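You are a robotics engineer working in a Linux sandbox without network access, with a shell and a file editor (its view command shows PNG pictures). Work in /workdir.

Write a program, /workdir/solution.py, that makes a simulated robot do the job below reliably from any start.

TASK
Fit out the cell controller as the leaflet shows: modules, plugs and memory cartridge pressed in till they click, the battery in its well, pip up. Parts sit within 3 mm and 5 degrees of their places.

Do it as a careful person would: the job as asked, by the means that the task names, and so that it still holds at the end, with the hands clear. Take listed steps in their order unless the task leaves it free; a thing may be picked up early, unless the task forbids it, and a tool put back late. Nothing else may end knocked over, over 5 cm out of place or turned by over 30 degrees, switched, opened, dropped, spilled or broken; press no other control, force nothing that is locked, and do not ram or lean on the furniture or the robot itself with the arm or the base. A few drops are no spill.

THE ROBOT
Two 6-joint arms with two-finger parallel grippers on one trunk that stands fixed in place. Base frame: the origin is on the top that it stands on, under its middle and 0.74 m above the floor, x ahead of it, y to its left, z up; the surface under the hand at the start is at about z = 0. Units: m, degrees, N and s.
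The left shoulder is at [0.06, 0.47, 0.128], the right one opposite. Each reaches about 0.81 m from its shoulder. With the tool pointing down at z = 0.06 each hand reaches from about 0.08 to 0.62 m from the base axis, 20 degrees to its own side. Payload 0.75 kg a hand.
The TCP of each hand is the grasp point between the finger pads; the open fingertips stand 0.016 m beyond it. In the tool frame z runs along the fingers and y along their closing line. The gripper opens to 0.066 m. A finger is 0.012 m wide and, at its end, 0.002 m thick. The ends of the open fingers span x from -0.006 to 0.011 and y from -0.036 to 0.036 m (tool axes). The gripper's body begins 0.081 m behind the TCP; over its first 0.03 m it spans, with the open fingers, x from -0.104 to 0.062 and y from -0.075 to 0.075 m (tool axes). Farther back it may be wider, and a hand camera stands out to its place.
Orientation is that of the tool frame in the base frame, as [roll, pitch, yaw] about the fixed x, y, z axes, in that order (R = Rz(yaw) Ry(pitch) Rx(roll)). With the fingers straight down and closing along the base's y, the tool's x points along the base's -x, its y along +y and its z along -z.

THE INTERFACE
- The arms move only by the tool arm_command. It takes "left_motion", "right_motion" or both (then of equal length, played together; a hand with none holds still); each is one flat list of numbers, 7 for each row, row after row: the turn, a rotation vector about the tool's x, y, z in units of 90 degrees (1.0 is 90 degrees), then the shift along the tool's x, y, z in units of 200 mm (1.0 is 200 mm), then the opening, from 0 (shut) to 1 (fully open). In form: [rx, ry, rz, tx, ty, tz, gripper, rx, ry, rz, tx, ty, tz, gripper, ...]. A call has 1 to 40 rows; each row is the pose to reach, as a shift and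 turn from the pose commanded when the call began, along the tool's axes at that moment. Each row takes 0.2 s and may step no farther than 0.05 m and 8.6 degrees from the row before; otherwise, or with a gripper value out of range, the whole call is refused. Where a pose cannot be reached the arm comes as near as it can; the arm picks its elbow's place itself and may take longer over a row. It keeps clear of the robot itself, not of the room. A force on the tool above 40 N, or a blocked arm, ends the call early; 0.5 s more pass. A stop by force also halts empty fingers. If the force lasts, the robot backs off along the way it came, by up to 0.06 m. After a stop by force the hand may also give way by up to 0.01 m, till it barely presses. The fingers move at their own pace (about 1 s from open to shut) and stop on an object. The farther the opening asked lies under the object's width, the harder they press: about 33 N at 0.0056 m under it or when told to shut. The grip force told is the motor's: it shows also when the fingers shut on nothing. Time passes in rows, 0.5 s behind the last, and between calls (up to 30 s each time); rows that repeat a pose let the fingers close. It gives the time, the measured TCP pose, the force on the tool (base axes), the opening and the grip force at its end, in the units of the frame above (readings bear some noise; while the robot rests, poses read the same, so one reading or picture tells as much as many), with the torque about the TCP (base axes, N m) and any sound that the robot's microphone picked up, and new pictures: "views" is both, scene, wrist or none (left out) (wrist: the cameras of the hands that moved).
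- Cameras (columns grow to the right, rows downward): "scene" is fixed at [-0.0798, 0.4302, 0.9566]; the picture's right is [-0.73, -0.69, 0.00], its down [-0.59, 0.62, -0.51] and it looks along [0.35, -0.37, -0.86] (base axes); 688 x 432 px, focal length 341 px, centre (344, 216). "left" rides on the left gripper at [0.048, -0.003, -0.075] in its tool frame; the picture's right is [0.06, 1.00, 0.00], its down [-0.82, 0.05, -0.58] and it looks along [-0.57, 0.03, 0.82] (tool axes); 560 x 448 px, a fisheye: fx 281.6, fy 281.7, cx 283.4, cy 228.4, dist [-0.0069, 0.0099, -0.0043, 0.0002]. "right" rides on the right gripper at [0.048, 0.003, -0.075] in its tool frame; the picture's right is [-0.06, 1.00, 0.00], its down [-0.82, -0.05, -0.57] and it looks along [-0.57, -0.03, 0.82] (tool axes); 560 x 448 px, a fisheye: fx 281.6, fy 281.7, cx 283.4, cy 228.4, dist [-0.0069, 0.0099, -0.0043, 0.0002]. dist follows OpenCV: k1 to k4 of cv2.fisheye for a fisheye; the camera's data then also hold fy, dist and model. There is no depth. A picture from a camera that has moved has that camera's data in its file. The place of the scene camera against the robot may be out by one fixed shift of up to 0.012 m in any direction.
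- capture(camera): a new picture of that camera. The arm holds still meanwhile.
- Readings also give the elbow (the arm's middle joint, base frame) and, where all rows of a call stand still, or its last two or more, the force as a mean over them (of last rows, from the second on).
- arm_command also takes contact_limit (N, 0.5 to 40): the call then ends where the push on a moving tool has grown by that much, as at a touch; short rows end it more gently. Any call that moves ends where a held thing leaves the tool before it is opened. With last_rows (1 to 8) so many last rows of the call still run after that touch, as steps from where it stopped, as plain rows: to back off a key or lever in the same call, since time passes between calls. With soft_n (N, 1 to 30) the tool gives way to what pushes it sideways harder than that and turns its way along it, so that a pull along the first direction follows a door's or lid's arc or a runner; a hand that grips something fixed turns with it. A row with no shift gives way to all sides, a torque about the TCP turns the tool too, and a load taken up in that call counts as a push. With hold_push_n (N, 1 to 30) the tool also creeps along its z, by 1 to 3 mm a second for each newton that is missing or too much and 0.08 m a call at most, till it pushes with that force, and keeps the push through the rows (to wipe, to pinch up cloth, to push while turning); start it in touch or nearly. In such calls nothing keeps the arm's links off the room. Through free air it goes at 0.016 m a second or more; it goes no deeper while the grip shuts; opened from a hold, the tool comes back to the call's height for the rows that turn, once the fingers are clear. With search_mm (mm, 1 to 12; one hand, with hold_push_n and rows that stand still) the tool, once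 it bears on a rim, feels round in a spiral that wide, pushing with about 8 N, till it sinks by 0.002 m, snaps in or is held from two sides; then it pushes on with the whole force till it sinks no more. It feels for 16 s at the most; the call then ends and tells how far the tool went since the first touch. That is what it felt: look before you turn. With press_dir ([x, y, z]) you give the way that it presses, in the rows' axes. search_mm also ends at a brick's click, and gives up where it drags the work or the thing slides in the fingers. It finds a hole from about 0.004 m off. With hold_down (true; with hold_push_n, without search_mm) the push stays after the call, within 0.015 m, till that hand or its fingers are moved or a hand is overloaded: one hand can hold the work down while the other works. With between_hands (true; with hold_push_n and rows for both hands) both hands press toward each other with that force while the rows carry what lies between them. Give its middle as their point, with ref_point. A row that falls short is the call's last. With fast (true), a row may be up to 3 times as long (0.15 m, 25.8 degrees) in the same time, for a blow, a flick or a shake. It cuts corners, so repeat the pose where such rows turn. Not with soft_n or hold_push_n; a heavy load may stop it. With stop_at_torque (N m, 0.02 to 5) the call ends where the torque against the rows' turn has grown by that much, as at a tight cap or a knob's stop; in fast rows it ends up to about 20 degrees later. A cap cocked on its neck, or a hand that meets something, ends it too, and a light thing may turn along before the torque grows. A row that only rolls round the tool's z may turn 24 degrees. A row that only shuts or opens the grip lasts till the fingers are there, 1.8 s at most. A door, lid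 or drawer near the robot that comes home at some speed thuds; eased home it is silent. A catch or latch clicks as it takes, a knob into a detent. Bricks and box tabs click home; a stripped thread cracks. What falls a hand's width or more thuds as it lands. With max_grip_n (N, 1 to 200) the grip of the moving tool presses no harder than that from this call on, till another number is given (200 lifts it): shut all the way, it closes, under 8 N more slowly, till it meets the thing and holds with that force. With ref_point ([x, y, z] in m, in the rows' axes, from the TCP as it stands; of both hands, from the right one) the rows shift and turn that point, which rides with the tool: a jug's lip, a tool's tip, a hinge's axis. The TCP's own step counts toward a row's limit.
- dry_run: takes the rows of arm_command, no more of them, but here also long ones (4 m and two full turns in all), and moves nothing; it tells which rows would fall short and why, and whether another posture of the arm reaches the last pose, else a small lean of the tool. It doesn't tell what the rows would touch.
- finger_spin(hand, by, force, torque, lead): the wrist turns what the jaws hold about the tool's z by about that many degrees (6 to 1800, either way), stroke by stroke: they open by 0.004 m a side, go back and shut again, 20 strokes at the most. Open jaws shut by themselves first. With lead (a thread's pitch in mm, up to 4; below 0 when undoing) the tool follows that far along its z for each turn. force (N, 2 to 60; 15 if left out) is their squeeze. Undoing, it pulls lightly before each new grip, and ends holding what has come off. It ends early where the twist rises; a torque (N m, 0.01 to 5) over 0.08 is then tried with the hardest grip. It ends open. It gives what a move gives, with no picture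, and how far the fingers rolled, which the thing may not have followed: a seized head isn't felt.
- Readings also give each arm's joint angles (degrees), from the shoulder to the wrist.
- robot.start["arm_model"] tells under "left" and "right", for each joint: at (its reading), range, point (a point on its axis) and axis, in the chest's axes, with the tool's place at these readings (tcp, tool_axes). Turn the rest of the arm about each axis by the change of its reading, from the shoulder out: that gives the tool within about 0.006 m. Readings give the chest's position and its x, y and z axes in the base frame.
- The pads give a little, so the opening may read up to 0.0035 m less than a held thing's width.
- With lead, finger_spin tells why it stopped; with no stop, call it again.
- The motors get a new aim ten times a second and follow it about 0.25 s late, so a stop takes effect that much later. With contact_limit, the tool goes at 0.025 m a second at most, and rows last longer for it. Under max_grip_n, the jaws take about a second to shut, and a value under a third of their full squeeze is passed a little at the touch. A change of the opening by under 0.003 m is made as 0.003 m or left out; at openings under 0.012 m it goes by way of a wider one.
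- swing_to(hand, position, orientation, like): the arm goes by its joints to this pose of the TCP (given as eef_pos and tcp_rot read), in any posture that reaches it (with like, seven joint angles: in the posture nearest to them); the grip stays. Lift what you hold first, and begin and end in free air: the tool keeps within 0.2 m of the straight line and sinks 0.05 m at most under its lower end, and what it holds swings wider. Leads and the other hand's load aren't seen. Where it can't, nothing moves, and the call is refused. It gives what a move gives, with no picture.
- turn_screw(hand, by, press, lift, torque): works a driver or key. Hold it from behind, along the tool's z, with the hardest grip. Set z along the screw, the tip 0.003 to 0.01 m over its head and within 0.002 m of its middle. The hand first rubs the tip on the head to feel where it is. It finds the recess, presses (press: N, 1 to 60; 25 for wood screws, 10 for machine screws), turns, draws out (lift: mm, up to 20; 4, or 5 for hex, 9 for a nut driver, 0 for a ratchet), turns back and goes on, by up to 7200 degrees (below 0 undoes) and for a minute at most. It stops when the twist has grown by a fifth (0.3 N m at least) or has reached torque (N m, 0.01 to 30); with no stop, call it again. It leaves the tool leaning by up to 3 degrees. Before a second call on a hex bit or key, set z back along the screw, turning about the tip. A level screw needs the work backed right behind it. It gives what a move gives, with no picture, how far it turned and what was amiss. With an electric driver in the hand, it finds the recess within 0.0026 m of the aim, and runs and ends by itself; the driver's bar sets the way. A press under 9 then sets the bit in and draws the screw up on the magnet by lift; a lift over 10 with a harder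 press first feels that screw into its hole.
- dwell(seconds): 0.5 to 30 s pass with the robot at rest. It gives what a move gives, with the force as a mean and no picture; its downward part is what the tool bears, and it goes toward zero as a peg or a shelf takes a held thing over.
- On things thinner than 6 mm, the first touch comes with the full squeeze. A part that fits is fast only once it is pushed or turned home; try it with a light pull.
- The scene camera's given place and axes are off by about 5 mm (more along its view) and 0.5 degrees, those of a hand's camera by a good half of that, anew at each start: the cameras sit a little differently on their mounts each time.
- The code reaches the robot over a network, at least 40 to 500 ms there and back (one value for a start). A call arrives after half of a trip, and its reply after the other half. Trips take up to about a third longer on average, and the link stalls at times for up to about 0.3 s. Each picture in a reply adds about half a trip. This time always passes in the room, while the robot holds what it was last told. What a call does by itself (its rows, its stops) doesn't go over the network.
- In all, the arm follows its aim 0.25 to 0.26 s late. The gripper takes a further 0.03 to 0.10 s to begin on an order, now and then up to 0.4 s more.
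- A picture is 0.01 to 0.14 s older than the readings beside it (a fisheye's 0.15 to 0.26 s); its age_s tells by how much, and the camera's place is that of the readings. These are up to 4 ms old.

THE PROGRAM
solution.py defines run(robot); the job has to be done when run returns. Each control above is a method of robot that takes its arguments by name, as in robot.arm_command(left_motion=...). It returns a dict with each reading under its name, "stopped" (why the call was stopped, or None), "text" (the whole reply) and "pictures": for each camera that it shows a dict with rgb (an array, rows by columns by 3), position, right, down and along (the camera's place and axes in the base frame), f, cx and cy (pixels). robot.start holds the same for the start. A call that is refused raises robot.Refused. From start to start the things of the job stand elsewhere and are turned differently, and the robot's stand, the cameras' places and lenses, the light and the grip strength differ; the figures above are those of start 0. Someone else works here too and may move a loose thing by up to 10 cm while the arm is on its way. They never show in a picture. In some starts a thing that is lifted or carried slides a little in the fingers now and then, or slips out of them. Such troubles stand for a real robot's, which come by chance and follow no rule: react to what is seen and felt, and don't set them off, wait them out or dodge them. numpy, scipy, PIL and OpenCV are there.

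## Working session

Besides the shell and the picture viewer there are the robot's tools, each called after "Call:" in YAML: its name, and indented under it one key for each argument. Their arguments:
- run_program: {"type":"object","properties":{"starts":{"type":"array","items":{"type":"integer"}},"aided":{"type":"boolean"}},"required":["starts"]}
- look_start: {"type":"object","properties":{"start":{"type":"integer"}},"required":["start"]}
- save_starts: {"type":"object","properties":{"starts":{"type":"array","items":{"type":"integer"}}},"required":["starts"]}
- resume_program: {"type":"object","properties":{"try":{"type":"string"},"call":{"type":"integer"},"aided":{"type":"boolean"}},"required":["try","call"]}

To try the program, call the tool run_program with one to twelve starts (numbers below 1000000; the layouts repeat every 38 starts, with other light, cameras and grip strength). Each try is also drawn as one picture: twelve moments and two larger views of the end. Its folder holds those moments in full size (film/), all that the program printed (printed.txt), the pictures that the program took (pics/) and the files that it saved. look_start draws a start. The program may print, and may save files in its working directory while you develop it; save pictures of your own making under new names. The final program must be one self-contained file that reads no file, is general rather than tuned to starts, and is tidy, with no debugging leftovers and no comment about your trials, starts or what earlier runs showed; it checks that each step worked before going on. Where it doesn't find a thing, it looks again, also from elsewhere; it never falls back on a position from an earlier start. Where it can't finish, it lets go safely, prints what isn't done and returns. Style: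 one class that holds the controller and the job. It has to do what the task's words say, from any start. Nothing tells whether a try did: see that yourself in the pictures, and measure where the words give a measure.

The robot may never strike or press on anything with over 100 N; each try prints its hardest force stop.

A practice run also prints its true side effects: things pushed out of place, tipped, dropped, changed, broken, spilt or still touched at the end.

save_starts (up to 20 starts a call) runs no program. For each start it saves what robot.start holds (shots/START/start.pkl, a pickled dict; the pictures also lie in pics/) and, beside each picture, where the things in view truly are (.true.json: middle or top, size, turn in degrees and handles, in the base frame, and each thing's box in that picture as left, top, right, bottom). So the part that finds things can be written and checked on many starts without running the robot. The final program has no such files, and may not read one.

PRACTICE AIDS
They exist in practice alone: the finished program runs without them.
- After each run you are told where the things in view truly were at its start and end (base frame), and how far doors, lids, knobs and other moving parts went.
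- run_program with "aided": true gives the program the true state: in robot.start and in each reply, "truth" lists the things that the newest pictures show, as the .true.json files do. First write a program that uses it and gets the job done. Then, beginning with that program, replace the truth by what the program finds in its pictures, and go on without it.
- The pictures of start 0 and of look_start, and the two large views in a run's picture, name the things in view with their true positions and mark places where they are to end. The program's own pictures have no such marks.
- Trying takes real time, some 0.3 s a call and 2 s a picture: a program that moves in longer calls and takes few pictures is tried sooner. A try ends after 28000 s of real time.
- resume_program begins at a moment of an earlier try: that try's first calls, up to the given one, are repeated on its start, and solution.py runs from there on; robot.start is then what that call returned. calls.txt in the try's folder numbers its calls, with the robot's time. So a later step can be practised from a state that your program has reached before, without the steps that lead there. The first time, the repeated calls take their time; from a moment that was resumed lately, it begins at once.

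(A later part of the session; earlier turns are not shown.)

```bash
cd /workdir; cat src/a_head.py src/b_arm.py
```

```text
"""Fits out the cell controller: modules, battery, cartridge and plugs, in the leaflet's order."""
import cv2
import numpy as np
from scipy.spatial.transform import Rotation

MM = 0.001
HANDS = ("left", "right")
X, Y, Z = np.eye(3)

# The arms. Joint angles are in degrees, with the right arm's signs.
SHOULDER = {"left": np.array([0.06, 0.47, 0.128]), "right": np.array([0.06, -0.47, 0.128])}
JOINT_AXES = (2, 1, 1, 0, 1, 0)
LINKS = np.array([(0, 0, 0), (0.05955, 0, 0.3), (0.3, 0, 0), (0, 0, 0), (0, 0, 0), (0.1997, 0, 0)])
FLANGE = np.array([[0, 0, 1.0], [0, 1, 0], [-1, 0, 0]])
DOWN = np.diag([-1.0, 1.0, -1.0])
JOINT_MIN = np.array([-165, -80, 15, -115, 14, -168])
JOINT_MAX = np.array([165, 65, 170, 115, 121, 168])
JOINT_COMFORT = np.array([10, 10, 28, 10, 10, 10])  # degrees from a limit at which a joint is at ease
SOFTNESS = np.array([0.2, 0.153, 0.127, 0.6, 0.3, 0.5])  # degrees per N m
FRICTION = np.array([0.11, 0.12, 0.38, 0.16, 0.2, 0.15])  # degrees of lag, unloaded
BACKLASH = np.array([0.02, 0.04, 0.1, 0.1, 0.09, 0.05])
RUN_UP = np.array([0.15, 0.2, 0.3, 0.3, 0.3, 0.25])  # degrees that take up both
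# Spread of what is calibrated for each arm: joint offsets, camera mount, seat of the arm.
ARM_SPREAD = np.array([1.2, 0.7, 0.7, 3, 2, 4] + [2, 2.5, 4, 0.25, 0.25, 0.2] + [1, 1.5, 1, 0.3, 0.3, 0.01])
# Ways round things, in the order they are tried: rise in m, share of the way drawn in, and random turn of the joints.
DETOURS = ((0, 0, 0), (0.03, 0, 0), (0.07, 0, 0), (0.07, 0.3, 0), (0.14, 0.3, 0), (0.2, 0.6, 0), (0.3, 0.9, 0), (0.3, 0.2, 0))
TWIST_UNIT = np.array([MM] * 3 + [np.pi / 180] * 3)

# The hand, in mm along the tool's axes. A finger's sections: z, x from, x to, y from, y to (beyond its pad).
FINGER = np.array([(16.5, -3, 6.5, 0, 2.5), (0, -8.5, 9, 0.5, 10), (-20, -15, 15, 2, 19), (-35, -21, 22, 3, 26),
                   (-52, -28, 29, 4, 33), (-80, -35, 28, 5, 33)], float)
# The rest: outline in x and z, half its width in y, and how densely it is sampled.
HAND_BODY = (([(-36, -80), (26, -80), (26, -112), (-36, -112)], 75, 14),
             ([(-36, -105), (-55, -100), (-86, -82), (-113, -122), (-80, -142), (-36, -128)], 23, 12),
             ([(26, -84), (40, -78), (52, -73), (62, -88), (46, -96), (26, -91)], 9, 10),
             ([(-40, -112), (32, -112), (32, -235), (-40, -235)], 38, 26))

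# The parts: size in mm when upright, with the longer side along y; colour; height of the coloured cap.
PARTS = {"power module": ((44, 52, 58), "light", 18), "processor module": ((44, 52, 58), "dark", 18),
         "input module": ((26, 52, 58), "blue", 18), "output module": ((26, 52, 58), "red", 18),
         "analogue module": ((26, 52, 58), "green", 18), "safety module": ((26, 52, 58), "yellow", 18),
         "backup battery": ((14, 14, 25), "purple", 25), "orange supply plug": ((14, 30, 20), "orange", 20),
         "memory cartridge": ((12, 22, 26), "white", 26), "blue terminal plug": ((14, 32, 20), "blue", 20),
         "red terminal plug": ((14, 32, 20), "red", 20), "green terminal plug": ((14, 32, 20), "green", 20),
         "yellow terminal plug": ((14, 32, 20), "yellow", 20)}
HALF = {name: np.array(part[0]) * MM / 2 for name, part in PARTS.items()}
CORNERS = np.array([(x, y, z) for x in (-1, 1) for y in (-1, 1) for z in (-1, 1)], float)
SURFACE = np.array([np.roll((a, b, side), axis) for a in (-0.8, -0.27, 0.27, 0.8) for b in (-0.8, -0.27, 0.27, 0.8)
                    for side in (-1, 1) for axis in range(3)])
MAP_ORIGIN = (200, 800)  # where the base frame's origin lies on a map of the table

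# How a part may rest: the turn from upright.
RESTS = {"upright": np.eye(3), "side": np.array([[0, 0, -1.0], [0, 1, 0], [1, 0, 0]]),
         "edge": np.array([[1.0, 0, 0], [0, 0, -1], [0, 1, 0]]), "head": np.diag([1.0, -1, -1])}

# Colours are told apart by linear scores of a pixel's tint: red less green, blue less green, and green, against the table.
COLOURS = {"table": (0, 0, 0, 0), "grey": (94, 50, -18, -7.7), "blue": (19, 126, 7, -10.5), "red": (117, 52, -25, -19.7),
           "green": (-26, -33, -4, -8.3), "yellow": (44, -23, -15, -11.6), "orange": (104, 15, -28, -20.3),
           "purple": (79, 112, -12, -13.2)}

# The rack, in mm: x along the slots, y from the labels to the back, z up from the table.
SLOTS = {"power": -86.5, "processor": -37.5, "input": 2.5, "output": 33.5, "analogue": 64.5, "safety": 95.5}
SLOT_WIDTHS = (44, 44, 26, 26, 26, 26)
LABELS = ("light", "dark", "blue", "red", "green", "yellow")
RACK_TOP, RACK_FLOOR, MODULE_TOP = 22.3, 12.2, 70.2
# Where each part belongs: its slot, the place of its middle from that slot's, and its turn.
SEATS = {"power module": ("power", 0, 0, 41.2, 0), "processor module": ("processor", 0, 0, 41.2, 0),
         "input module": ("input", 0, 0, 41.2, 0), "output module": ("output", 0, 0, 41.2, 0),
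         "analogue module": ("analogue", 0, 0, 41.2, 0), "safety module": ("safety", 0, 0, 41.2, 0),
         "backup battery": ("processor", 10.8, -6.7, 75, 0), "orange supply plug": ("power", 0, -8, 72.2, 90),
         "memory cartridge": ("processor", -9.5, -6.7, 75.2, 0), "blue terminal plug": ("input", 0, -6.1, 72.2, 0),
         "red terminal plug": ("output", 0, -6.1, 72.2, 0), "green terminal plug": ("analogue", 0, -6.1, 72.2, 0),
         "yellow terminal plug": ("safety", 0, -6.1, 72.2, 0)}
GUIDED = 0.0072  # a part that has less far to go is past the rim of its seat
# How far below its top the fingertips take an upright part, in mm.
GRIP_DEPTH = {"module": 26, "battery": 13, "plug": 8.5, "cartridge": 13}
# Where fingertips can press near the middle of a top with sockets, in mm; on other modules it is the socket's floor.
PRESSING_SPOTS = {"power module": (0, 7, 0), "processor module": (3, 9, 0)}
# A part is turned a quarter by taking it with the hand at one of these tilts and setting it down at the other.
TURNING_TILTS = (35, -55)
# The step in red, green and blue on passing into an area of that colour.
STEPS = {"blue": (-1, 0, 1), "red": (1, -0.5, -0.5), "green": (-0.6, 1, -0.4), "yellow": (0.6, 0.4, -1),
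         "light": (1, 1, 1), "dark": (-1, -1, -1), "metal": (1, -0.5, -0.5), "white": (-1, 0, 1), "any": (0, 0, 0)}


def pose(position=(0, 0, 0), axes=np.eye(3)):
    T = np.eye(4)
    T[:3, :3], T[:3, 3] = axes, position
    return T


def inv(T):
    return pose(-T[:3, :3].T @ T[:3, 3], T[:3, :3].T)


def apply(T, points):
    return points @ T[:3, :3].T + T[:3, 3]


def unit(v):
    return v / (np.linalg.norm(v, axis=-1, keepdims=True) + 1e-12)


def turn(axis, degrees):
    return cv2.Rodrigues(np.radians(degrees) * np.asarray(axis, float))[0]


def from_twist(twist):
    return pose(twist[:3], cv2.Rodrigues(np.asarray(twist[3:], float))[0])


def to_twist(T):
    return np.r_[T[:3, 3], Rotation.from_matrix(T[:3, :3]).as_rotvec()]


def adjoint(T):
    A = np.zeros((6, 6))
    A[:3, :3] = A[3:, 3:] = T[:3, :3]
    A[:3, 3:] = np.cross(T[:3, 3], T[:3, :3].T).T
    return A


def spread(sigmas, T=np.eye(4)):
    """Covariance of a twist, from its sigmas in mm and degrees along the axes of T."""
    A = adjoint(T) * (TWIST_UNIT * sigmas)
    return A @ A.T


def heading(v):
    return np.degrees(np.arctan2(v[1], v[0]))


def chain(q):
    """Joint points, joint axes and tool pose, from the shoulder."""
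    point, R, points, axes = np.zeros(3), np.eye(3), [], []
    for axis, angle, link in zip(JOINT_AXES, q - (0, 0, 90, 0, 0, 0), LINKS):
        points.append(point)
        axes.append(R[:, axis])
        R = R @ turn((X, Y, Z)[axis], angle)
        point = point + R @ link
    return np.array(points), np.array(axes), pose(point, R @ FLANGE)


def solve_joints(T):
    """Joint angles for a tool pose given from the shoulder; the arm stretches where that is too far."""
    wrist = T[:3, 3] - LINKS[5, 0] * T[:3, 2]
    out, far = np.hypot(*wrist[:2]), np.linalg.norm(wrist)
    upper, fore = np.linalg.norm(LINKS[1]), LINKS[2, 0]
    lean = np.arctan2(out, wrist[2]) - np.arccos(min(1, (upper ** 2 + far ** 2 - fore ** 2) / (2 * upper * far)))
    shoulder = np.degrees(lean - np.arctan2(LINKS[1, 0], LINKS[1, 2]))
    forearm = np.degrees(np.arctan2(out - upper * np.sin(lean), wrist[2] - upper * np.cos(lean)))
    M = (turn(Z, heading(wrist)) @ turn(Y, forearm - 90)).T @ T[:3, :3] @ FLANGE.T
    wrist_angles = np.arctan2(M[1, 0], -M[2, 0]), np.arccos(np.clip(M[0, 0], -1, 1)), np.arctan2(M[0, 1], M[0, 2])
    return np.r_[heading(wrist), shoulder, forearm - shoulder, np.degrees(wrist_angles)]


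def outline(x0, x1, y0, y1, z, colour="any", step=4):
    """Edge samples round a rectangle given in mm: point, direction, way inward and colour step."""
    corners = np.array([(x0, y0, z), (x1, y0, z), (x1, y1, z), (x0, y1, z)], float)
    return np.vstack([edge(a, b, np.cross(Z, b - a), colour, step) for a, b in zip(corners, np.roll(corners, -1, 0))])


def edge(a, b, inward, colour="any", step=4):
    length = np.linalg.norm(b - a)
    count = max(1, int((length - 2) / step))
    points = (a + b) / 2 + np.outer((np.arange(count) - (count - 1) / 2) * step, (b - a) / length)
    return np.c_[points * MM, np.tile(np.r_[unit(b - a), unit(inward), unit(np.array(STEPS[colour], float))], (count, 1))]


def circle(x, y, z, radius, colour="any", count=8):
    """Edge samples round a circle given in mm."""
    outward = np.array([turn(Z, 360 * i / count)[:, 0] for i in range(count)])
    step = np.tile(unit(np.array(STEPS[colour], float)), (count, 1))
    return np.c_[((x, y, z) + radius * outward) * MM, np.cross(Z, outward), -outward, step]


def box(x0, x1, y0, y1, z0, z1):
    return np.array([(x0, y0, z0), (x1, y1, z1)]) * MM


def moved_edges(T, edges):
    return np.c_[apply(T, edges[:, :3]), edges[:, 3:6] @ T[:3, :3].T, edges[:, 6:9] @ T[:3, :3].T, edges[:, 9:]]


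def swing(start, end):
    """The shortest turn from one direction to another."""
    axis = np.cross(start, end)
    return turn(unit(axis), np.degrees(np.arctan2(np.linalg.norm(axis), start @ end)))


def levelled(axes):
    """The nearest axes of which one is upright."""
    up = axes[:, np.argmax(abs(axes[2]))]
    return swing(up * np.sign(up[2]), Z) @ axes


def resampled(points, step):
    """Points along a polyline, no farther apart than step."""
    points = np.asarray(points, float)
    runs = [np.linspace(a, b, int(np.ceil(np.linalg.norm(b - a) / step)), endpoint=False) for a, b in zip(points, points[1:])]
    return np.vstack(runs + [points[-1:]])


HALF_TURN = pose(axes=turn(Z, 180))
LEAFLET_FACE = pose((0, -0.0965, 0), turn(X, 63))


class Trouble(Exception):
    """A step has not worked."""


class Fitter:
    def __init__(self, robot):
        self.robot = robot
        self.reply = robot.start
        self.random = np.random.default_rng(0)
        self.errors = {h: np.zeros(18) for h in HANDS}
        self.covariance = np.diag(np.r_[ARM_SPREAD, ARM_SPREAD, 100, 100, 20] ** 2)
        self.mount = {h: inv(self.told_pose(h)) @ self.told_camera(robot.start["pictures"][h]) for h in HANDS}
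        self.reading = {h: self.told_joints(h) for h in HANDS}
        self.command = {h: self.reading[h].copy() for h in HANDS}
        self.way = {h: np.zeros(6) for h in HANDS}
        self.lash = {h: np.zeros(6) for h in HANDS}
        self.opening = {h: 1.0 for h in HANDS}
        self.table_colour = {h: np.float32([120, 166, 170]) for h in HANDS}
        self.finger_points, self.body_points = self.hand_model()
        self.adrift = set(HANDS)  # arms whose command is not known
        self.working = "right"  # the arm that is not parked
        self.sightings = []
        self.rack = self.leaflet = None
        self.where = {}  # poses of the parts that stand or lie somewhere
        self.last_seen = {}  # places of the parts that have gone missing
        self.inspected, self.fitted = set(), []
        self.tumbled = set()  # parts that may rest on any face
        self.fallen = set()  # parts that may rest anyhow and on anything, till they have been looked for
        self.tried = []  # the grips that were tried on the part in work: hand and tool pose
        self.load = None  # the part in the working hand
        self.grip = self.first_grip = None  # its pose in the tool's frame: now, and as it was taken
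        self.refuge = None  # where it can be put back
        self.grip_score = 0  # how well the picture showed the first grip
        self.snapped = False

    # ---------------------------------------------------------------- where the arms are

    def told_pose(self, hand):
        axes = Rotation.from_euler("xyz", self.reply[hand + "_tcp_rot"], degrees=True).as_matrix()
        return pose(self.reply[hand + "_eef_pos"], axes)

    def told_joints(self, hand):
        return solve_joints(pose(-SHOULDER[hand]) @ self.told_pose(hand))

    @staticmethod
    def told_camera(picture):
        u, _, vt = np.linalg.svd(np.array([picture["right"], picture["down"], picture["along"]]).T)
        return pose(picture["position"], u @ vt)

    def seat(self, hand):
        return pose(SHOULDER[hand]) @ from_twist(self.errors[hand][12:] * TWIST_UNIT)

    def lens(self, hand):
        """The camera in the tool's frame."""
        return self.mount[hand] @ from_twist(self.errors[hand][6:12] * TWIST_UNIT)

    def joints(self, hand):
        """The true joint angles."""
        return self.reading[hand] + self.lash[hand] + self.errors[hand][:6]

    def tool(self, hand, q=None):
        return self.seat(hand) @ chain(self.joints(hand) if q is None else q)[2]

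    def joints_for(self, hand, T):
        return solve_joints(inv(self.seat(hand)) @ T)

    def slack(self, hand, q):
        """How far the joints are from their limits: nought at a limit, one or more at ease."""
        read = q - self.errors[hand][:6]
        return (np.minimum(read - JOINT_MIN, JOINT_MAX - read) / JOINT_COMFORT).min()

    # ---------------------------------------------------------------- moving

    def take(self, reply):
        self.reply = reply
        self.snapped |= any("snap" in line or "click" in line for line in reply["text"].splitlines() if line.startswith("heard"))
        for hand in HANDS:
            now = self.told_joints(hand)
            self.lash[hand] = np.clip(self.lash[hand] - (now - self.reading[hand]), -BACKLASH, BACKLASH)
            self.reading[hand] = now
        return reply

    def order_for(self, hand, q, way, force=np.zeros(3)):
        """The joint command that brings the soft joints to q, moving that way and pressing with that force."""
        points, axes, T = chain(q)
        loads = ((7.8, (points[1] + points[2]) / 2, 2), (7.4, (points[2] + points[4]) / 2, 3),
                 (8.8, T[:3, 3] - 0.11 * T[:3, 2], 6))
        torque = (np.cross(T[:3, 3] - points, -force) * axes).sum(1)
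        for weight, centre, carriers in loads:
            torque[:carriers] += (np.cross(centre - points, -weight * Z) * axes).sum(1)[:carriers]
        lag = FRICTION + BACKLASH + np.array([0, 0.09, 0, 0, 0, 0]) * abs(torque)
        return q - self.errors[hand][:6] - SOFTNESS * torque + lag * way

    def rows(self, hand, orders):
        """Joint commands as the rows of a call."""
        back, rows, turned = inv(chain(self.command[hand])[2]), [], np.zeros(3)
        for order in orders:
            twist = to_twist(back @ chain(order)[2])
            turned = min(twist[3:], twist[3:] - 2 * np.pi * unit(twist[3:]), key=lambda v: np.linalg.norm(v - turned))
            rows += [*turned / (np.pi / 2), *twist[:3] / 0.2, self.opening[hand]]
        return {hand + "_motion": [float(v) for v in rows]}

    def send(self, hand, wanted, views="none", **options):
        """Plays joint commands, in as many rows and calls as they need; tells whether all were played."""
        orders = [self.command[hand]]
        for order in wanted:
            step = to_twist(inv(chain(orders[-1])[2]) @ chain(order)[2])
            count = 1 + int(max(np.linalg.norm(step[:3]) / 0.047, np.linalg.norm(step[3:]) / 0.144))
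            orders += list(np.linspace(orders[-1], order, count + 1)[1:])
        for first in range(1, len(orders), 40):
            part = orders[first:first + 40]
            self.take(self.robot.arm_command(views=views if first + 40 >= len(orders) else "none", **self.rows(hand, part), **options))
            self.command[hand] = part[-1]
            if self.reply["stopped"] or "out of reach" in self.reply["text"]:
                self.command[hand] = self.order_for(hand, self.joints(hand), 0)
                self.adrift.add(hand)
                return False
        return True

    def accepted(self, hand, path):
        """Whether the robot would go along that path to its end."""
        orders = [self.order_for(hand, path[int(i)], 0) for i in np.linspace(0, len(path) - 1, 40)]
        return "fall short" not in self.robot.dry_run(**self.rows(hand, orders))["text"]

    def follow(self, hand, path, speed=1.0, **options):
        """Moves along a dense list of joint angles that begins where the arm is, easing to a halt."""
        poses = [chain(q)[2] for q in path]
        steps = np.array([to_twist(inv(a) @ b) for a, b in zip(poses, poses[1:])])
        cost = np.maximum(np.linalg.norm(steps[:, :3], axis=1) / 0.034, np.linalg.norm(steps[:, 3:], axis=1) / 0.115)
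        length = np.r_[0, np.cumsum(cost / speed + 1e-9)]
        marks = np.linspace(0, 1, int(np.ceil(length[-1] + 0.5)) + 1)[1:]
        marks = np.r_[marks[:-1], 1 - 0.5 * marks[0], 1 - 0.15 * marks[0], 1, 1] * length[-1]
        orders, anchor = [], path[0]
        for q in np.array([np.interp(marks, length, column) for column in np.transpose(path)]).T:
            moved = abs(q - anchor) > 0.06
            self.way[hand] = np.where(moved, np.sign(q - anchor), self.way[hand])
            anchor = np.where(moved, q, anchor)
            orders.append(self.order_for(hand, q, self.way[hand]))
        if self.send(hand, orders, **options) and np.linalg.norm((chain(self.joints(hand))[2] - poses[-1])[:3, 3]) > 0.015:
            self.adrift.add(hand)
        return hand not in self.adrift

    def line(self, hand, start, end, count=12):
        twist = to_twist(inv(start) @ end)
        return [self.joints_for(hand, start @ from_twist(twist * s)) for s in np.linspace(0, 1, count + 1)]

    def slide(self, hand, T, speed=0.5, **options):
        self.resume_control(hand)
        return self.follow(hand, self.line(hand, self.tool(hand), T), speed, **options)

    def settle(self, hand, q, way, **options):
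        """Comes to q with each joint moving the given way, so that friction and backlash act alike each time."""
        orders = [self.order_for(hand, q - way * RUN_UP, -way)] * 2
        orders += [self.order_for(hand, q - share * way * RUN_UP, way) for share in (1, 0.6, 0.3, 0.1, 0, 0)]
        self.way[hand] = way
        self.require(self.send(hand, orders, **options))

    def catch_up(self, hand, T):
        """Makes up for the little that the soft joints have fallen short of a pose; tells whether the hand is there."""
        if 0.0015 < np.linalg.norm((self.tool(hand) - T)[:3, 3]) < 0.007:
            self.send(hand, [self.command[hand] + self.joints_for(hand, T) - self.joints(hand)] * 2)
        return np.linalg.norm((self.tool(hand) - T)[:3, 3]) < 0.0045

    def set_fingers(self, hand, width, **options):
        self.resume_control(hand)
        self.opening[hand] = float(min(width / 0.066, 1))
        self.send(hand, [self.command[hand]] * 2, **options)

    def relax(self, hand):
        """Takes the push off the hand where it stands; a hard push may have ended its command without a word."""
        self.adrift.add(hand)
        self.resume_control(hand)
        self.send(hand, [self.order_for(hand, self.joints(hand), 0, -2 * Z)] * 2)

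    def resume_control(self, hand):
        """After a stop, gives the arm an absolute aim where it stands, so that its command is known again."""
        if hand not in self.adrift:
            return
        self.command[hand] = self.order_for(hand, self.joints(hand), 0)
        T = pose(SHOULDER[hand]) @ chain(self.command[hand])[2]
        angles = Rotation.from_matrix(T[:3, :3]).as_euler("xyz", degrees=True)
        self.take(self.robot.swing_to(hand=hand, position=T[:3, 3].tolist(), orientation=angles.tolist()))
        self.way[hand] = np.zeros(6)
        self.adrift.discard(hand)

    # ---------------------------------------------------------------- keeping clear

    @staticmethod
    def hand_model():
        sections = resampled(FINGER, 9)
        finger = [(x, y, z) for z, x0, x1, y0, y1 in sections for y in (y0, y1) for x in np.linspace(x0, x1, 2 + int((x1 - x0) / 14))]
        body = [(x, y, z) for profile, half, step in HAND_BODY for x, z in resampled(profile + profile[:1], step)
                for y in np.linspace(-half, half, 2 + int(2 * half / step))]
        return np.array(finger) * MM, np.array(body) * MM

    def fingers(self, width):
        one = self.finger_points + width / 2 * Y
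        return one, one * (1, -1, 1)

    def obstacles(self, hand, ignore=()):
        """What the hand has to keep clear of, as prisms: inverse poses, half sizes and corner radii."""
        prisms = [(pose(), (0, 0, 0.055), 0.052), (pose(), (0, 0, 0.125), 0.042), (pose(), (0, 0, 1), 0.026)]
        for side in HANDS:
            foot = pose(SHOULDER[side] * (1, 1, 0))
            prisms += [(foot, (0, 0, 0.022), 0.103), (foot, (0, 0, 0.17), 0.066)]
        prisms.append((self.parking(HANDS[hand == "left"]) @ pose((-0.025, 0, -0.11)), (0.09, 0.078, 0.13), 0))
        if self.rack is not None:
            prisms += [(self.rack @ pose((0, -0.004, 0)), (0.116, 0.038, RACK_TOP * MM), 0),
                       (self.rack @ pose((0, -0.0025, 0)), (0.14, 0.053, 0.005), 0),
                       (pose(self.rack[:3, 3] + 0.88 * Y), (2, 0.2, 1), 0), (pose(self.rack[:3, 3] + 0.75 * X), (0.2, 2, 1), 0)]
        if self.leaflet is not None:
            prisms += [(self.leaflet @ LEAFLET_FACE @ pose((0, 0.15, -0.02)), (0.22, 0.16, 0.028), 0),
                       (self.leaflet @ pose((0, 0.01, 0)), (0.22, 0.1, 0.02), 0),
                       (self.leaflet @ pose((0, 0.05, 0.08)), (0.22, 0.06, 0.08), 0)]
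        prisms += [(T, HALF[name], 0) for name, T in self.where.items() if name not in ignore]
        if set(self.missing()) - set(ignore):
            prisms.append((pose(), (1, 1, 0.06), 0))
        for name in self.fallen - set(ignore):
            top = (MODULE_TOP if self.fitted else RACK_TOP) * MM + 2 * HALF[name].max()
            prisms.append((self.rack, (0.115, 0.035, top), 0.02))
        return np.array([inv(p[0]) for p in prisms]), np.array([p[1] for p in prisms]), np.array([p[2] for p in prisms])

    def clearance(self, hand, q, obstacles, width=0.066, load=None):
        """How much nearer the arm could come to things, and to the table; load: points of a held part in the tool's frame."""
        points, axes, T = chain(q)
        own, upper = apply(T, np.vstack([*self.fingers(0.066), self.body_points])), unit(points[2])
        to_arm = np.linalg.norm(own - np.outer(np.clip(own @ upper, 0, 0.26), upper), axis=1).min() - 0.04
        to_base = np.hypot(np.maximum(np.hypot(own[:, 0], own[:, 1]) - 0.103, 0), np.maximum(own[:, 2] + 0.05, 0)).min() - MM
        local = np.vstack([*self.fingers(width), self.body_points] + ([] if load is None else [load]))
        margin = np.clip(0.0015 + 0.05 * (0.016 - local[:, 2]), 0.0015, 0.006)
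        local = apply(T, local)
        elbow = points[2] - LINKS[1, 0] * np.cross(axes[1], upper)
        cloud = apply(self.seat(hand), np.vstack([local, np.linspace(points[4], points[2], 10), elbow]))
        margin = np.r_[margin, [0.04] * 10, 0.035]
        places, halves, radii = obstacles
        middle = apply(self.seat(hand) @ T, -0.1 * Z)
        near = np.linalg.norm(np.maximum(abs(places[:, :3, :3] @ middle + places[:, :3, 3]) - halves, 0), axis=1) - radii
        near = (near < 0.21) | (halves[:, 2] > 0.1)
        beyond = np.maximum(abs(places[near, :3, :3] @ cloud.T + places[near, :3, 3:]) - halves[near, :, None], 0)
        across = np.maximum(np.hypot(beyond[:, 0], beyond[:, 1]) - radii[near, None], 0)
        return min((np.hypot(across, beyond[:, 2]) - margin).min(), to_arm, to_base), (cloud[:, 2] - margin).min()

    @staticmethod
    def bulk(name, grip):
        return apply(grip, np.array([(x, y, z) for x in (-1, 0, 1) for y in (-1, -0.5, 0, 0.5, 1) for z in (-1, 0, 1)]) * HALF[name])

    @staticmethod
    def distance(points, obstacles):
        """How far each point is from the nearest obstacle."""
        nearest = np.inf
        for place, half, radius in zip(*obstacles):
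            x, y, z = np.moveaxis(np.maximum(abs(apply(place, points)) - half, 0), -1, 0)
            nearest = np.minimum(nearest, np.hypot(np.maximum(np.hypot(x, y) - radius, 0), z))
        return nearest

    def on_table(self, points, margin=0.0):
        x, y, _ = np.moveaxis(points - self.rack[:3, 3], -1, 0)
        return (points[..., 0] > margin - 0.1) & (x < 0.52 - margin) & (abs(y) < 0.62 - margin)

    def route(self, hand, start, goal, obstacles, width=0.066, load=None):
        """A clear way between two sets of joint angles: direct, or else over the top."""
        ends = [min(self.clearance(hand, q, obstacles, width, load)) for q in (start, goal)]
        poses = self.tool(hand, start), self.tool(hand, goal)
        low, high = JOINT_MIN + self.errors[hand][:6], JOINT_MAX + self.errors[hand][:6]
        scale = np.array([1, 1, 1, 0.6, 0.6, 0.3])
        for room, ventures in ((0.02, 0), (0.004, 80)):
            for rise, pull, shake in (*DETOURS, *self.random.uniform(0, (0.2, 0.6, 10), (ventures, 3))):
                top = min(max(T[2, 3] for T in poses) + rise, 0.36)
                vias = [self.joints_for(hand, pose((pull * (0.26 - T[0, 3]), 0, max(top - T[2, 3], 0))) @ T) for T in poses]
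                stops = [start, *np.clip(vias + shake * self.random.normal(size=(2, 6)), low, high), goal] if rise else [start, goal]
                path = resampled(stops * scale, 2.0) / scale
                count = np.arange(len(path))
                wanted = np.minimum(room, np.minimum(ends[0] + room / 10 * count, ends[1] + room / 10 * count[::-1]) - 0.002)
                if all(min(self.clearance(hand, path[i], obstacles, width, load)) > wanted[i] for i in self.random.permutation(count)):
                    return path
        return None

    def travel(self, hand, T, **options):
        self.resume_control(hand)
        path = self.route(hand, self.joints(hand), self.joints_for(hand, T), self.obstacles(hand),
                          max(0.066 * self.opening[hand], self.reply[hand + "_grip_width"]),
                          self.load and self.bulk(self.load, self.grip))
        if path is None:
            raise Trouble("there is no clear way")
        self.require(self.follow(hand, path, **options))

    @staticmethod
    def parking(hand):
        return pose((0.25, SHOULDER[hand][1], 0.25), DOWN)

    def park(self):
        if np.linalg.norm(to_twist(inv(self.tool(self.working)) @ self.parking(self.working)) / TWIST_UNIT) > 12:
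            self.travel(self.working, self.parking(self.working))

    def take_turn(self, hand):
        """Parks the other arm."""
        if hand != self.working:
            self.park()
            self.working = hand
        self.resume_control(hand)

    def widen(self, hand, width):
        """Sets the opening for the next journey; rises first where the fingers have no room for it."""
        if width > self.reply[hand + "_grip_width"] + 0.003 and self.tool(hand)[2, 3] < 0.14:
            if min(self.clearance(hand, self.joints(hand), self.obstacles(hand), width)) < 0.002:
                self.require(self.slide(hand, pose(0.05 * Z) @ self.tool(hand)))
        self.opening[hand] = float(min(width / 0.066, 1))

    def rise(self, hand):
        """Lifts the hand till it is clear of all that may be there."""
        for _ in range(6):
            if min(self.clearance(hand, self.joints(hand), self.obstacles(hand))) < 0.004 and self.tool(hand)[2, 3] < 0.19:
                self.slide(hand, pose(0.03 * Z) @ self.tool(hand), 1.0)

    def require(self, done):
        if not done:
            raise Trouble(self.reply["stopped"] or "the arm has fallen short")
```

```bash
cd /workdir; cat src/c_eye.py src/d_parts.py
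```

```text
    # ---------------------------------------------------------------- pictures

    def picture(self, hand):
        """The hand's newest picture, with the arm's state."""
        shots = self.reply.get("pictures") or {}
        view = dict(shots.pop(hand) if hand in shots else self.robot.capture(camera=hand)["pictures"][hand])
        view.update(hand=hand, reading=self.reading[hand] + self.lash[hand], width=self.reply[hand + "_grip_width"])
        view["smooth"] = cv2.GaussianBlur(view["rgb"].astype(np.float32), (0, 0), 0.7)
        view["open"] = self.unhidden(view)
        return view

    def unhidden(self, view, fingers=True):
        """The pixels that show the room, and not the lens's rim or the fingers."""
        mask = np.zeros(view["rgb"].shape[:2], np.uint8)
        cv2.circle(mask, (int(view["cx"]), int(view["cy"])), int(1.06 * view["f"]), 1, -1)
        mask[:4] = mask[-20:] = mask[:, :4] = mask[:, -4:] = 0
        back = inv(self.lens(view["hand"]))
        rim = 3 + int(view["f"] / 0.09 * np.sqrt(self.covariance[7, 7] + self.covariance[25, 25]) * MM / 2)
        for finger in self.fingers(view["width"]) * fingers:
            for z in np.unique(finger[:, 2]):
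                pixels = self.project(view, apply(back, finger[abs(finger[:, 2] - z) < 0.009]))
                hull = cv2.convexHull(np.int32(pixels))
                cv2.fillConvexPoly(mask, hull, 0)
                cv2.polylines(mask, [hull], True, 0, 2 * rim)
        return mask > 0

    def camera(self, view):
        hand = view["hand"]
        return self.tool(hand, view["reading"] + self.errors[hand][:6]) @ self.lens(hand)

    @staticmethod
    def project(view, points):
        """Pixels of points given in the camera's frame."""
        radius = np.hypot(points[..., 0], points[..., 1]) + 1e-12
        angle = np.arctan2(radius, points[..., 2])
        bent = angle * np.polyval(np.r_[view["dist"][::-1], 1], np.minimum(angle, 1.3) ** 2) / radius
        return points[..., :2] * bent[..., None] * (view["f"], view["fy"]) + (view["cx"], view["cy"])

    @staticmethod
    def look_up(image, pixels):
        """Values of an image at pixels; nought outside."""
        column, row = np.moveaxis(np.rint(pixels).astype(int), -1, 0)
        inside = (column >= 0) & (row >= 0) & (column < image.shape[1]) & (row < image.shape[0])
        values = image[row * inside, column * inside]
        values[~inside] = 0
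        return values

    def flatten(self, view, image, T, xs, ys):
        """The image as it would lie on the plane z = 0 of T, which is given from the camera."""
        x, y = np.meshgrid(xs, ys)
        pixels = self.project(view, apply(T, np.stack([x, y, 0 * x], -1))).astype(np.float32)
        return cv2.remap(image, pixels[..., 0], pixels[..., 1], cv2.INTER_LINEAR)

    @staticmethod
    def shaded(points, eye, boxes):
        """Which points the boxes hide from the eye."""
        ray = unit(eye - points) + 1e-9
        near = (boxes[None, :, 0] + 0.1 * MM - points[:, None]) / ray[:, None]
        far = (boxes[None, :, 1] - 0.1 * MM - points[:, None]) / ray[:, None]
        enter, leave = np.minimum(near, far).max(-1), np.maximum(near, far).min(-1)
        return ((leave > enter) & (leave > 0)).any(1)

    def edge_candidates(self, view, pixels, normals, steps, reach):
        """The strongest edges across each sample: their offsets in pixels and their quality."""
        offsets = np.arange(-reach - 1.5, reach + 1.51, 0.5)
        profile = 0
        for side in (-1.5, 0, 1.5):
            at = pixels[:, None] + offsets[:, None] * normals[:, None] + side * normals[:, None, ::-1] * (1, -1)
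            profile = profile + cv2.remap(view["smooth"], *np.float32(np.moveaxis(at, -1, 0)), cv2.INTER_CUBIC) / 3
        slope = (profile[:, 2:] - profile[:, :-2]) / (profile.mean(1, keepdims=True) + 12)
        slope = np.where(steps.any(1)[:, None], (slope * steps[:, None]).sum(-1), np.linalg.norm(slope, axis=-1))
        before, peak, after = slope[:, :-2], slope[:, 1:-1], slope[:, 2:]
        offsets = offsets[2:-2] + 0.25 * (before - after) / np.minimum(before - 2 * peak + after, -1e-9)
        strength = np.where((peak >= before) & (peak > after) & (peak > 0), peak, 0)
        best = np.argsort(-strength, 1)[:, :4]
        strength = np.take_along_axis(strength, best, 1)
        quality = strength ** 2 / (strength ** 2 + 0.03 ** 2) * (0.5 + 0.5 * strength / (strength[:, :1] + 1e-9))
        return np.take_along_axis(offsets, best, 1), quality

    def fit(self, view, start, edges, solids, covariance, guesses=60):
        """Fits a model's edges to the picture, from the pose start (given from the camera) with that covariance.

        solids: (pose from the model, boxes) of what may hide edges.
        Returns the pose, the picture's information on it, and the share of the edges that were met."""
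        prior, root, moved = np.linalg.inv(covariance), np.linalg.cholesky(covariance), np.zeros(6)
        for coarse in (True, False, False):
            T = start @ from_twist(moved)
            eye = inv(T)[:3, 3]
            shown = edges(eye) if callable(edges) else edges
            shown = shown[self.look_up(view["open"], self.project(view, apply(T, shown[:, :3])))]
            for place, boxes in solids:
                shown = shown[~self.shaded(apply(inv(place), shown[:, :3]), apply(inv(place), eye), boxes)]
            if len(shown) < 12:
                return start, np.zeros((6, 6)), 0.0
            points = shown[:, :3]
            pixels = self.project(view, apply(T, points))
            rates = np.stack([self.project(view, apply(T, points + 1e-5 * d)) - pixels for d in (X, Y, Z)], -1) / 1e-5
            normals = unit(np.einsum("nij,nj->ni", rates, shown[:, 3:6]))[:, ::-1] * (-1, 1)
            rates = np.einsum("ni,nij->nj", normals, rates)
            side = np.where((rates * shown[:, 6:9]).sum(1) < 0, -1, 1)[:, None]
            J = np.c_[rates, np.cross(points, rates)] * side
            reach = np.clip(np.ceil(2.5 * np.linalg.norm(J @ root, axis=1).mean()), 3, 14) if coarse else 3
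            offsets, quality = self.edge_candidates(view, pixels, normals * side, shown[:, 9:], reach)
            tries = self.random.normal(size=(guesses if coarse else 1, 6)) @ root.T
            tries[0] = 0
            products = (J[:, :, None] * J[:, None]).reshape(-1, 36)
            for width in (3, 3, 2, 2, 2, 1.4, 1.4, 1, 1) if coarse else (1, 1, 0.7, 0.7):
                miss = offsets - (tries @ J.T)[..., None]
                match = quality * np.exp(-0.5 * (miss / width) ** 2)
                weight = 0.25 / width ** 2 / (match.sum(-1) + 0.15)
                information = ((match.sum(-1) * weight) @ products).reshape(-1, 6, 6)
                pull = ((match * miss).sum(-1) * weight) @ J - (tries + moved) @ prior
                tries = tries + 1.3 * np.linalg.solve(information + prior, pull[..., None])[..., 0]
            best = np.argmax(match.max(-1).sum(1) - ((tries + moved) @ prior * (tries + moved)).sum(1))
            moved = moved + tries[best]
        return start @ from_twist(moved), information[best], match[best].max(-1).mean()

    # ---------------------------------------------------------------- the rack, and calibration on it

    def rack_model(self):
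        edges = [outline(-139.5, 139.5, -55.2, 50.2, 3, "metal", 8), outline(-115.8, 115.8, -41.5, 33.4, RACK_TOP, step=8)]
        boxes = [box(-115.8, 115.8, -41.5, -26.7, 0, 20.2), box(-115.8, 115.8, 26.7, 33.4, 0, 20.2),
                 box(-115.8, 115.8, -41.5, -28.5, 0, RACK_TOP), box(-115.8, 115.8, 28.5, 33.4, 0, RACK_TOP)]
        wall = -115.8
        for x, width, label in zip(SLOTS.values(), SLOT_WIDTHS, LABELS):
            left, right = x - width / 2 - 0.7, x + width / 2 + 0.7
            edges += [outline(left + 1.7, right - 1.7, -38.5, -30.5, RACK_TOP, label),
                      outline(left, right, -26.7, 26.7, 20.2, step=8), outline(left, right, -26.7, 26.7, RACK_FLOOR, step=8),
                      outline(x - 6.9, x + 6.9, 7.4, 15.1, 19.3)]
            boxes += [box(wall, left, -27, 27, 0, 20.2), box(wall + 1.2, left - 1.2, -27, 27, 0, RACK_TOP)]
            wall = right
        boxes += [box(wall, 115.8, -27, 27, 0, 20.2), box(wall + 1.2, 115.8, -27, 27, 0, RACK_TOP)]
        return np.vstack(edges), np.array(boxes)

    def label_rows(self, view, guess, reach, count):
        """Places near the guess where blue, red, green and yellow lie in a row, as poses of the rack from the camera."""
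        middle = pose(np.array([49, -34.5, RACK_TOP]) * MM)
        plane = guess @ middle
        xs, ys = np.arange(-reach - 0.07, reach + 0.07, 0.002), np.arange(-reach - 0.02, reach + 0.02, 0.002)
        flat = self.flatten(view, view["smooth"], plane, xs, ys) + 4
        r, g, b = np.moveaxis(flat / flat.sum(-1, keepdims=True), -1, 0)
        maps = [cv2.blur(np.clip(m, 0, 0.15), (9, 3)) for m in (b - g, r - g, g - np.maximum(r, b), np.minimum(r, g) - b)]
        shapes = [(yaw, size) for yaw in range(-20, 21, 2) for size in (0.9, 0.95, 1, 1.05, 1.1)]
        scores = np.ones((len(shapes),) + r.shape, np.float32)
        for score, (yaw, size) in zip(scores, shapes):
            for i, m in enumerate(maps):
                shift = turn(Z, yaw)[:2, 0] * size * 15.5 * (1.5 - i)
                score *= cv2.warpAffine(m, np.c_[np.eye(2), shift], m.shape[::-1]) + 0.003
        best = scores.max(0)
        for _ in range(count):
            _, top, _, (column, row) = cv2.minMaxLoc(best)
            if top < 0.04 ** 4:
                return
            yaw, size = shapes[scores[:, row, column].argmax()]
            cv2.circle(best, (column, row), 15, 0, -1)
            place = apply(plane, np.array([xs[column], ys[row], 0])) / size
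            yield pose(place, plane[:3, :3] @ turn(Z, yaw)) @ inv(middle)

    def search_rack(self, view, guess, reach, count=1):
        """Finds the rack by its labels, then by all its edges."""
        edges, boxes = self.rack_model()
        labels = edges[(abs(edges[:, 1] + 0.0345) < 0.0045) & (edges[:, 2] > 0.021) & edges[:, 9:].any(1)]
        middle = pose(np.array([49, -34.5, RACK_TOP]) * MM)
        found = []
        for T in self.label_rows(view, guess, reach, count):
            loose = spread([4, 4, 8, 3, 3, 3], middle)
            for part in (labels[labels[:, 0] > -0.012], labels, edges, edges):
                T, information, score = self.fit(view, T, part, [(pose(), boxes)], loose)
                loose = np.linalg.inv(information / 6 + np.linalg.inv(spread([4, 4, 8, 3, 3, 3], middle)))
            found.append((T, information, score))
        return max(found, key=lambda f: f[2], default=(None, None, 0))

    def camera_rates(self, hand, q):
        """The camera's pose, and its twist for a change of each calibrated figure and of the rack's place."""
        points, axes, T = chain(q)
        local = T @ self.lens(hand)
        back, camera = adjoint(inv(local)), self.seat(hand) @ local
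        J = np.zeros((6, 39))
        first = 18 * HANDS.index(hand)
        J[:, first:first + 18] = np.hstack([back @ np.c_[np.cross(points, axes), axes].T * TWIST_UNIT[3],
                                            np.diag(TWIST_UNIT), back * TWIST_UNIT])
        J[:, 36:] = -(adjoint(inv(camera) @ self.rack) * TWIST_UNIT)[:, [0, 1, 5]]
        return camera, J

    def calibrate(self, view, T, information):
        """Adds a sighting of the rack and fits both arms' errors and the rack's place to all sightings."""
        A = adjoint(T)
        noise = A @ np.linalg.inv(information + np.eye(6)) @ A.T + spread([0.5, 0.5, 0.5, 0.15, 0.15, 0.15])
        self.sightings.append((view["hand"], view["reading"], T, np.linalg.inv(noise)))
        prior = 1 / np.r_[ARM_SPREAD, ARM_SPREAD, 1e3, 1e3, 1e3] ** 2
        for step in range(3):
            H, pull = np.diag(prior), -prior * np.r_[self.errors["left"], self.errors["right"], 0, 0, 0]
            for hand, reading, seen, weight in self.sightings:
                camera, J = self.camera_rates(hand, reading + self.errors[hand][:6])
                miss = to_twist(inv(camera) @ self.rack @ inv(seen))
                weight = weight / (1 + miss @ weight @ miss / 12) if step else weight
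                H, pull = H + J.T @ weight @ J, pull + J.T @ weight @ miss
            change = np.linalg.solve(H, pull)
            self.errors = {"left": self.errors["left"] + change[:18], "right": self.errors["right"] + change[18:36]}
            self.rack = self.rack @ pose(np.r_[change[36:38] * MM, 0], turn(Z, change[38]))
        self.covariance = np.linalg.inv(H)

    # ---------------------------------------------------------------- finding the parts

    def colours(self, view):
        """For each colour, how likely each pixel has it."""
        if "colours" not in view:
            pixels = view["smooth"][::3, ::3][view["open"][::3, ::3]]
            r, g, b = np.log(pixels + 6).T
            table = (abs(r - g + 0.33) < 0.16) & (abs(b - g - 0.03) < 0.11) & (g > 4.5)
            if table.sum() > 1700:
                self.table_colour[view["hand"]] = np.median(pixels[table], 0)
            r, g, b = np.moveaxis(np.log((view["smooth"] + 80) / (self.table_colour[view["hand"]] + 80)), -1, 0)
            view["tint"] = np.stack([r - g, b - g, g], -1)
            weights = np.float32(list(COLOURS.values()))
            scores = np.tensordot(weights[:, :3], view["tint"], (1, 2)) + weights[:, 3, None, None]
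            odds = np.exp(scores - scores.max(0))
            maps = view["colours"] = dict(zip(COLOURS, odds * view["open"] / odds.sum(0)))
            maps["dim"] = maps["grey"] + maps["table"] * np.clip(-1.2 - 3.5 * g, 0, 0.8)  # grey, in light from the table
            for tone, darker in (("rack", 0.15 - g), ("dark", -0.4 - g), ("plate", g + 0.6)):
                maps[tone] = maps["grey"] * np.clip(darker / 0.15, 0, 1)
        return view["colours"]

    @staticmethod
    def layers(name):
        """A part as a stack of convex layers, each with its colour (None: any)."""
        (x, y, z), (_, colour, cap) = HALF[name], PARTS[name]
        colour, split = colour if colour in COLOURS else "grey", z - cap * MM
        if "battery" in name:
            ring = np.array([turn(Z, a)[:, 0] for a in range(0, 360, 30)])
            stack = [(None, 0.8 * x * ring, -z, -z), (colour, x * ring, -z, z), (None, 0.8 * x * ring, z, z)]
        else:
            ring = CORNERS[::2] * (x, y, 0)
            stack = [("grey" if colour == "grey" else "dim", ring, -z, split), (colour, ring, split, z)][int(split < -z + MM):]
        return [(tone, np.vstack([ring + low * Z, ring + high * Z])) for tone, ring, low, high in stack]

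    @staticmethod
    def resting(name, place, rest, yaw):
        return pose((*place[:2], abs(RESTS[rest][2]) @ HALF[name]), turn(Z, yaw) @ RESTS[rest])

    def on_level(self, view, pixels, height):
        """The points at that height which the pixels show."""
        bent = (pixels - (view["cx"], view["cy"])) / (view["f"], view["fy"])
        angle = np.linalg.norm(bent, axis=-1, keepdims=True) + 1e-9
        camera = self.camera(view)
        rays = np.concatenate([np.sin(angle) * bent / angle, np.cos(angle)], -1) @ camera[:3, :3].T
        return camera[:3, 3] + rays * (height - camera[2, 3]) / np.minimum(rays[..., 2:], -0.05)

    def match(self, view, name, poses, reach):
        """Slides the part's coloured shape in each pose over the picture; gives the scores and the shifted poses."""
        camera, maps, layers = self.camera(view), self.colours(view), self.layers(name)
        back = inv(camera)
        size = np.linalg.norm(HALF[name])
        scale = min(1.0, 15 * np.linalg.norm(poses[0][:3, 3] - camera[:3, 3]) / (size * view["f"]))
        half, slack = 21, int(np.ceil(reach / size * 15)) + 1
        centre = self.project(view, apply(back, poses[0][:3, 3]))
        crop = np.c_[scale * np.eye(2), half + slack - scale * centre]
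        tones = {tone for tone, _ in layers if tone}
        patch = {key: cv2.warpAffine(np.float32(image), crop, (2 * (half + slack) + 1,) * 2)
                 for key, image in [(tone, maps[tone]) for tone in tones | {"table"}] + [("open", view["open"])]}
        patch["other"] = (patch["table"] + np.maximum(patch["table"], patch["open"] - sum(patch[tone] for tone in tones))) / 2
        results = []
        for T in poses:
            middle = self.project(view, apply(back, T[:3, 3]))
            drawn = np.zeros((2 * half + 1,) * 2, np.uint8)
            height = apply(inv(T), camera[:3, 3])[2]
            for index in np.argsort([-abs(height - corners[:, 2].mean()) for _, corners in layers]):
                pixels = (self.project(view, apply(back @ T, layers[index][1])) - middle) * scale + half
                cv2.fillConvexPoly(drawn, cv2.convexHull(np.int32((pixels + 0.07 * (half - pixels) / 2) * 16)), int(index) + 1, shift=4)
            areas = [(tone, np.isin(drawn, [i + 1 for i, layer in enumerate(layers) if layer[0] == tone])) for tone in tones]
            areas = [(tone, area) for tone, area in areas if area.sum() > 0.12 * np.count_nonzero(drawn)]
            areas.append(("other", (cv2.dilate(drawn, np.ones((7, 7))) > 0) & (drawn == 0)))
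            score = 1
            for tone, area in areas:
                kernel = np.float32(area / (area.sum() + 1e-6))
                met, shown = (cv2.matchTemplate(patch[key], kernel, cv2.TM_CCORR) for key in (tone, "open"))
                score = score * (met + 0.02) / (0.75 * shown + 0.27)
            _, top, _, spot = cv2.minMaxLoc(score)
            place = self.on_level(view, centre + (np.array(spot) - slack) / scale, T[2, 3])
            results.append((top, pose(place, T[:3, :3])))
        return results

    @staticmethod
    def top_edges(name):
        """The edges within a part's top: a plug's holes and screws, a module's sockets."""
        top, edges = HALF[name][2] / MM, []
        if "plug" in name:
            for y in (-9.1, 0, 9.1) if "supply" in name else (np.arange(6) - 2.5) * 5.1:
                edges += [circle(x, y, top, 1.65, "dark", 6) for x in (-4.05, 4.05)] + [circle(0, y, top, 1.2, "light", 4)]
        if "battery" in name:
            edges.append(circle(0, 0, top - 0.8, 5.6, count=14))
        for other, (slot, x, y, _, yaw) in SEATS.items():
            if "module" not in other and name == slot + " module":
                dx, dy, _ = abs(turn(Z, yaw)) @ HALF[other] / MM + 1.4
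                edges.append(circle(x, y, top, dx, count=18) if "battery" in other else outline(x - dx, x + dx, y - dy, y + dy, top, step=3))
        return edges

    def part_edges(self, name, eye):
        """The edges of a part that an eye at that place (in the part's frame) sees."""
        (x, y, z), (_, colour, cap) = HALF[name] / MM, PARTS[name]
        top = z - ("battery" in name)  # the pip stands above the rim
        if "battery" in name:
            ring = [x * turn(Z, heading(eye) + a)[:, 0] for a in range(0, 360, 20)]
        else:
            ring = [np.array(corner) for corner in ((x, y, 0), (-x, y, 0), (-x, -y, 0), (x, -y, 0))]
        sides = [(a, b, unit(np.cross(b - a, Z))) for a, b in zip(ring, ring[1:] + ring[:1])]
        facing = [normal @ (eye / MM - a) > 0 for a, _, normal in sides]
        step, edges = 4 if z > 20 else 2, []
        for (a, b, normal), front, before in zip(sides, facing, facing[-1:] + facing):
            if front != before or (front and len(ring) == 4):
                edges.append(edge(a - z * Z, a + top * Z, normal, step=step))
            for end in (-z, top):
                if front or (eye[2] / MM - end) * end > 0:
                    edges.append(edge(a + end * Z, b + end * Z, normal, step=step))
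            if front and cap < 2 * z:
                edges.append(edge(a + (z - cap) * Z, b + (z - cap) * Z, Z, colour, step))
        if unit(eye / MM - z * Z)[2] > 0.35 and np.linalg.norm(eye) < 0.17:
            edges += self.top_edges(name)
        return np.vstack(edges)

    def fit_lying(self, view, name, T, sigma):
        """Refines the pose of a part that rests on the table; gives the pose and the share of its edges that were met."""
        camera = self.camera(view)
        level = pose(axes=T[:3, :3].T)
        others = [(inv(T) @ place, np.array([(-HALF[other], HALF[other])])) for other, place in self.where.items()
                  if other != name and np.linalg.norm(place[:3, 3] - T[:3, 3]) < 0.12]
        spin = 0.01 if "battery" in name and abs(T[2, 2]) > 0.5 else 2.5 * sigma
        seen, _, score = self.fit(view, inv(camera) @ T, lambda eye: self.part_edges(name, eye), others,
                                  spread([sigma, sigma, 0.7, 0.3, 0.3, spin], level), 30)
        axes = levelled((camera @ seen)[:3, :3])
        return pose(self.on_level(view, self.project(view, seen[:3, 3]), T[2, 3]), axes), score

    def tints(self, view, T, points):
        """The tint at points of a part, and whether most of them show."""
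        self.colours(view)
        pixels = self.project(view, apply(inv(self.camera(view)) @ T, points * MM))
        tint = cv2.remap(view["tint"], *np.float32(np.moveaxis(pixels, -1, 0)), cv2.INTER_LINEAR)
        return tint, self.look_up(view["open"], pixels).mean() > 0.8

    def brightness(self, view, name, T):
        """How much brighter than the table the part's lighter half is."""
        return np.percentile(self.tints(view, T, 0.5 * CORNERS[None] * HALF[name] / MM)[0][..., 2], 75)

    def marks(self, view, name, T):
        """How well the part's marks bear out that its top is where T has it: over 1 is sure, under -1 surely not."""
        half, colour, cap = HALF[name] / MM, *PARTS[name][1:]
        eye = apply(inv(T), self.camera(view)[:3, 3]) / MM
        facing = (abs(eye) - half) / np.linalg.norm(eye)
        if "plug" in name:
            x, y = np.meshgrid(np.arange(-2, 2.1), np.arange(-12, 12.1, 0.5))
            tint, shown = self.tints(view, T, np.stack([x, y, 0 * x + np.sign(eye[2]) * half[2]], -1))
            screws = (tint - cv2.GaussianBlur(tint, (1, 0), sigmaX=0, sigmaY=4)).mean(1).std(0).sum()
            return np.sign(eye[2]) * np.log(screws / 0.03 + 0.01) * 2 * np.clip(4 * facing[2], 0, 1) * shown
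        if "battery" in name:
            tint, shown = self.tints(view, T, circle(0, 0, np.sign(eye[2]) * 12, 3, count=12)[None, :, :3] / MM)
            return np.sign(eye[2]) * np.clip((0.17 - np.median(tint[..., 1])) / 0.04, -2, 2) * np.clip(4 * facing[2], 0, 1) * shown
        axis = int(facing[1] > facing[0] and "module" in name)
        across, offset = np.meshgrid(np.linspace(-0.7, 0.7, 12) * half[1 - axis], [-4, -3, -2, 2, 3, 4])
        points = np.sign(eye[axis]) * half[axis] * np.eye(3)[axis] + across[..., None] * np.eye(3)[1 - axis]
        tint, shown = self.tints(view, T, points + (offset + (half[2] - cap if "module" in name else -6))[..., None] * Z)
        step = tint[3:].mean(0) - tint[:3].mean(0)
        step = np.c_[step[:, 0] + step[:, 2], step[:, 2], step[:, 1] + step[:, 2]]
        step = step @ unit(np.array(STEPS[colour], float))
        usual = 0.09 if colour == "light" else 0.04
        return (np.median(step) if "module" in name else step.mean()) / usual * shown * (facing[axis] > 0.15)

    def lettering(self, view, T):
        """How much more fine print a module's top bears at the back, where it belongs, than at the front."""
        x, y = np.meshgrid(np.arange(-6, 6.1, 0.5), np.arange(14.5, 20.6, 0.5))
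        amounts = []
        for side in (1, -1):
            tint, shown = self.tints(view, T, np.stack([x, side * y, 0 * x + 29], -1))
            green = tint[..., 2] - tint[..., 2].mean(0)
            green = green - green.mean(1, keepdims=True)
            fine = cv2.GaussianBlur(green - cv2.GaussianBlur(green, (0, 0), 2), (0, 0), 0.8)
            amounts.append(fine.std() + 0.002 if shown else np.nan)
        return np.nan_to_num(np.log(amounts[0] / amounts[1]))

    def recognise(self, view, name, place, reach, rests):
        """The part's best pose near that place in the picture, with the merit of its shape and the verdict of its marks."""
        capped = "module" in name and PARTS[name][1] in COLOURS
        found = []
        for rest in rests:
            on_end = rest in ("upright", "head")
            yaws = [0] if "battery" in name and on_end else range(0, 360 if capped and not on_end else 180, 15)
            score, T = max(self.match(view, name, [self.resting(name, place, rest, yaw) for yaw in yaws], reach), key=lambda f: f[0])
            if score < 0.4 or (PARTS[name][1] == "white" and self.brightness(view, name, T) < -0.08):
                continue
            turns = (0,) if len(yaws) != 12 else (0, 180) if PARTS[name][1] in COLOURS else (0, 90, 180, 270)
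            for angle in turns:
                fitted, edges = self.fit_lying(view, name, pose(T[:3, 3], turn(Z, angle) @ T[:3, :3]), 2.5)
                found.append((fitted, score + edges, self.marks(view, name, fitted)))
        return max(found, key=lambda f: 8 * f[1] + min(f[2], 3) + 0.02 * f[2], default=(None, 0, 0))
```

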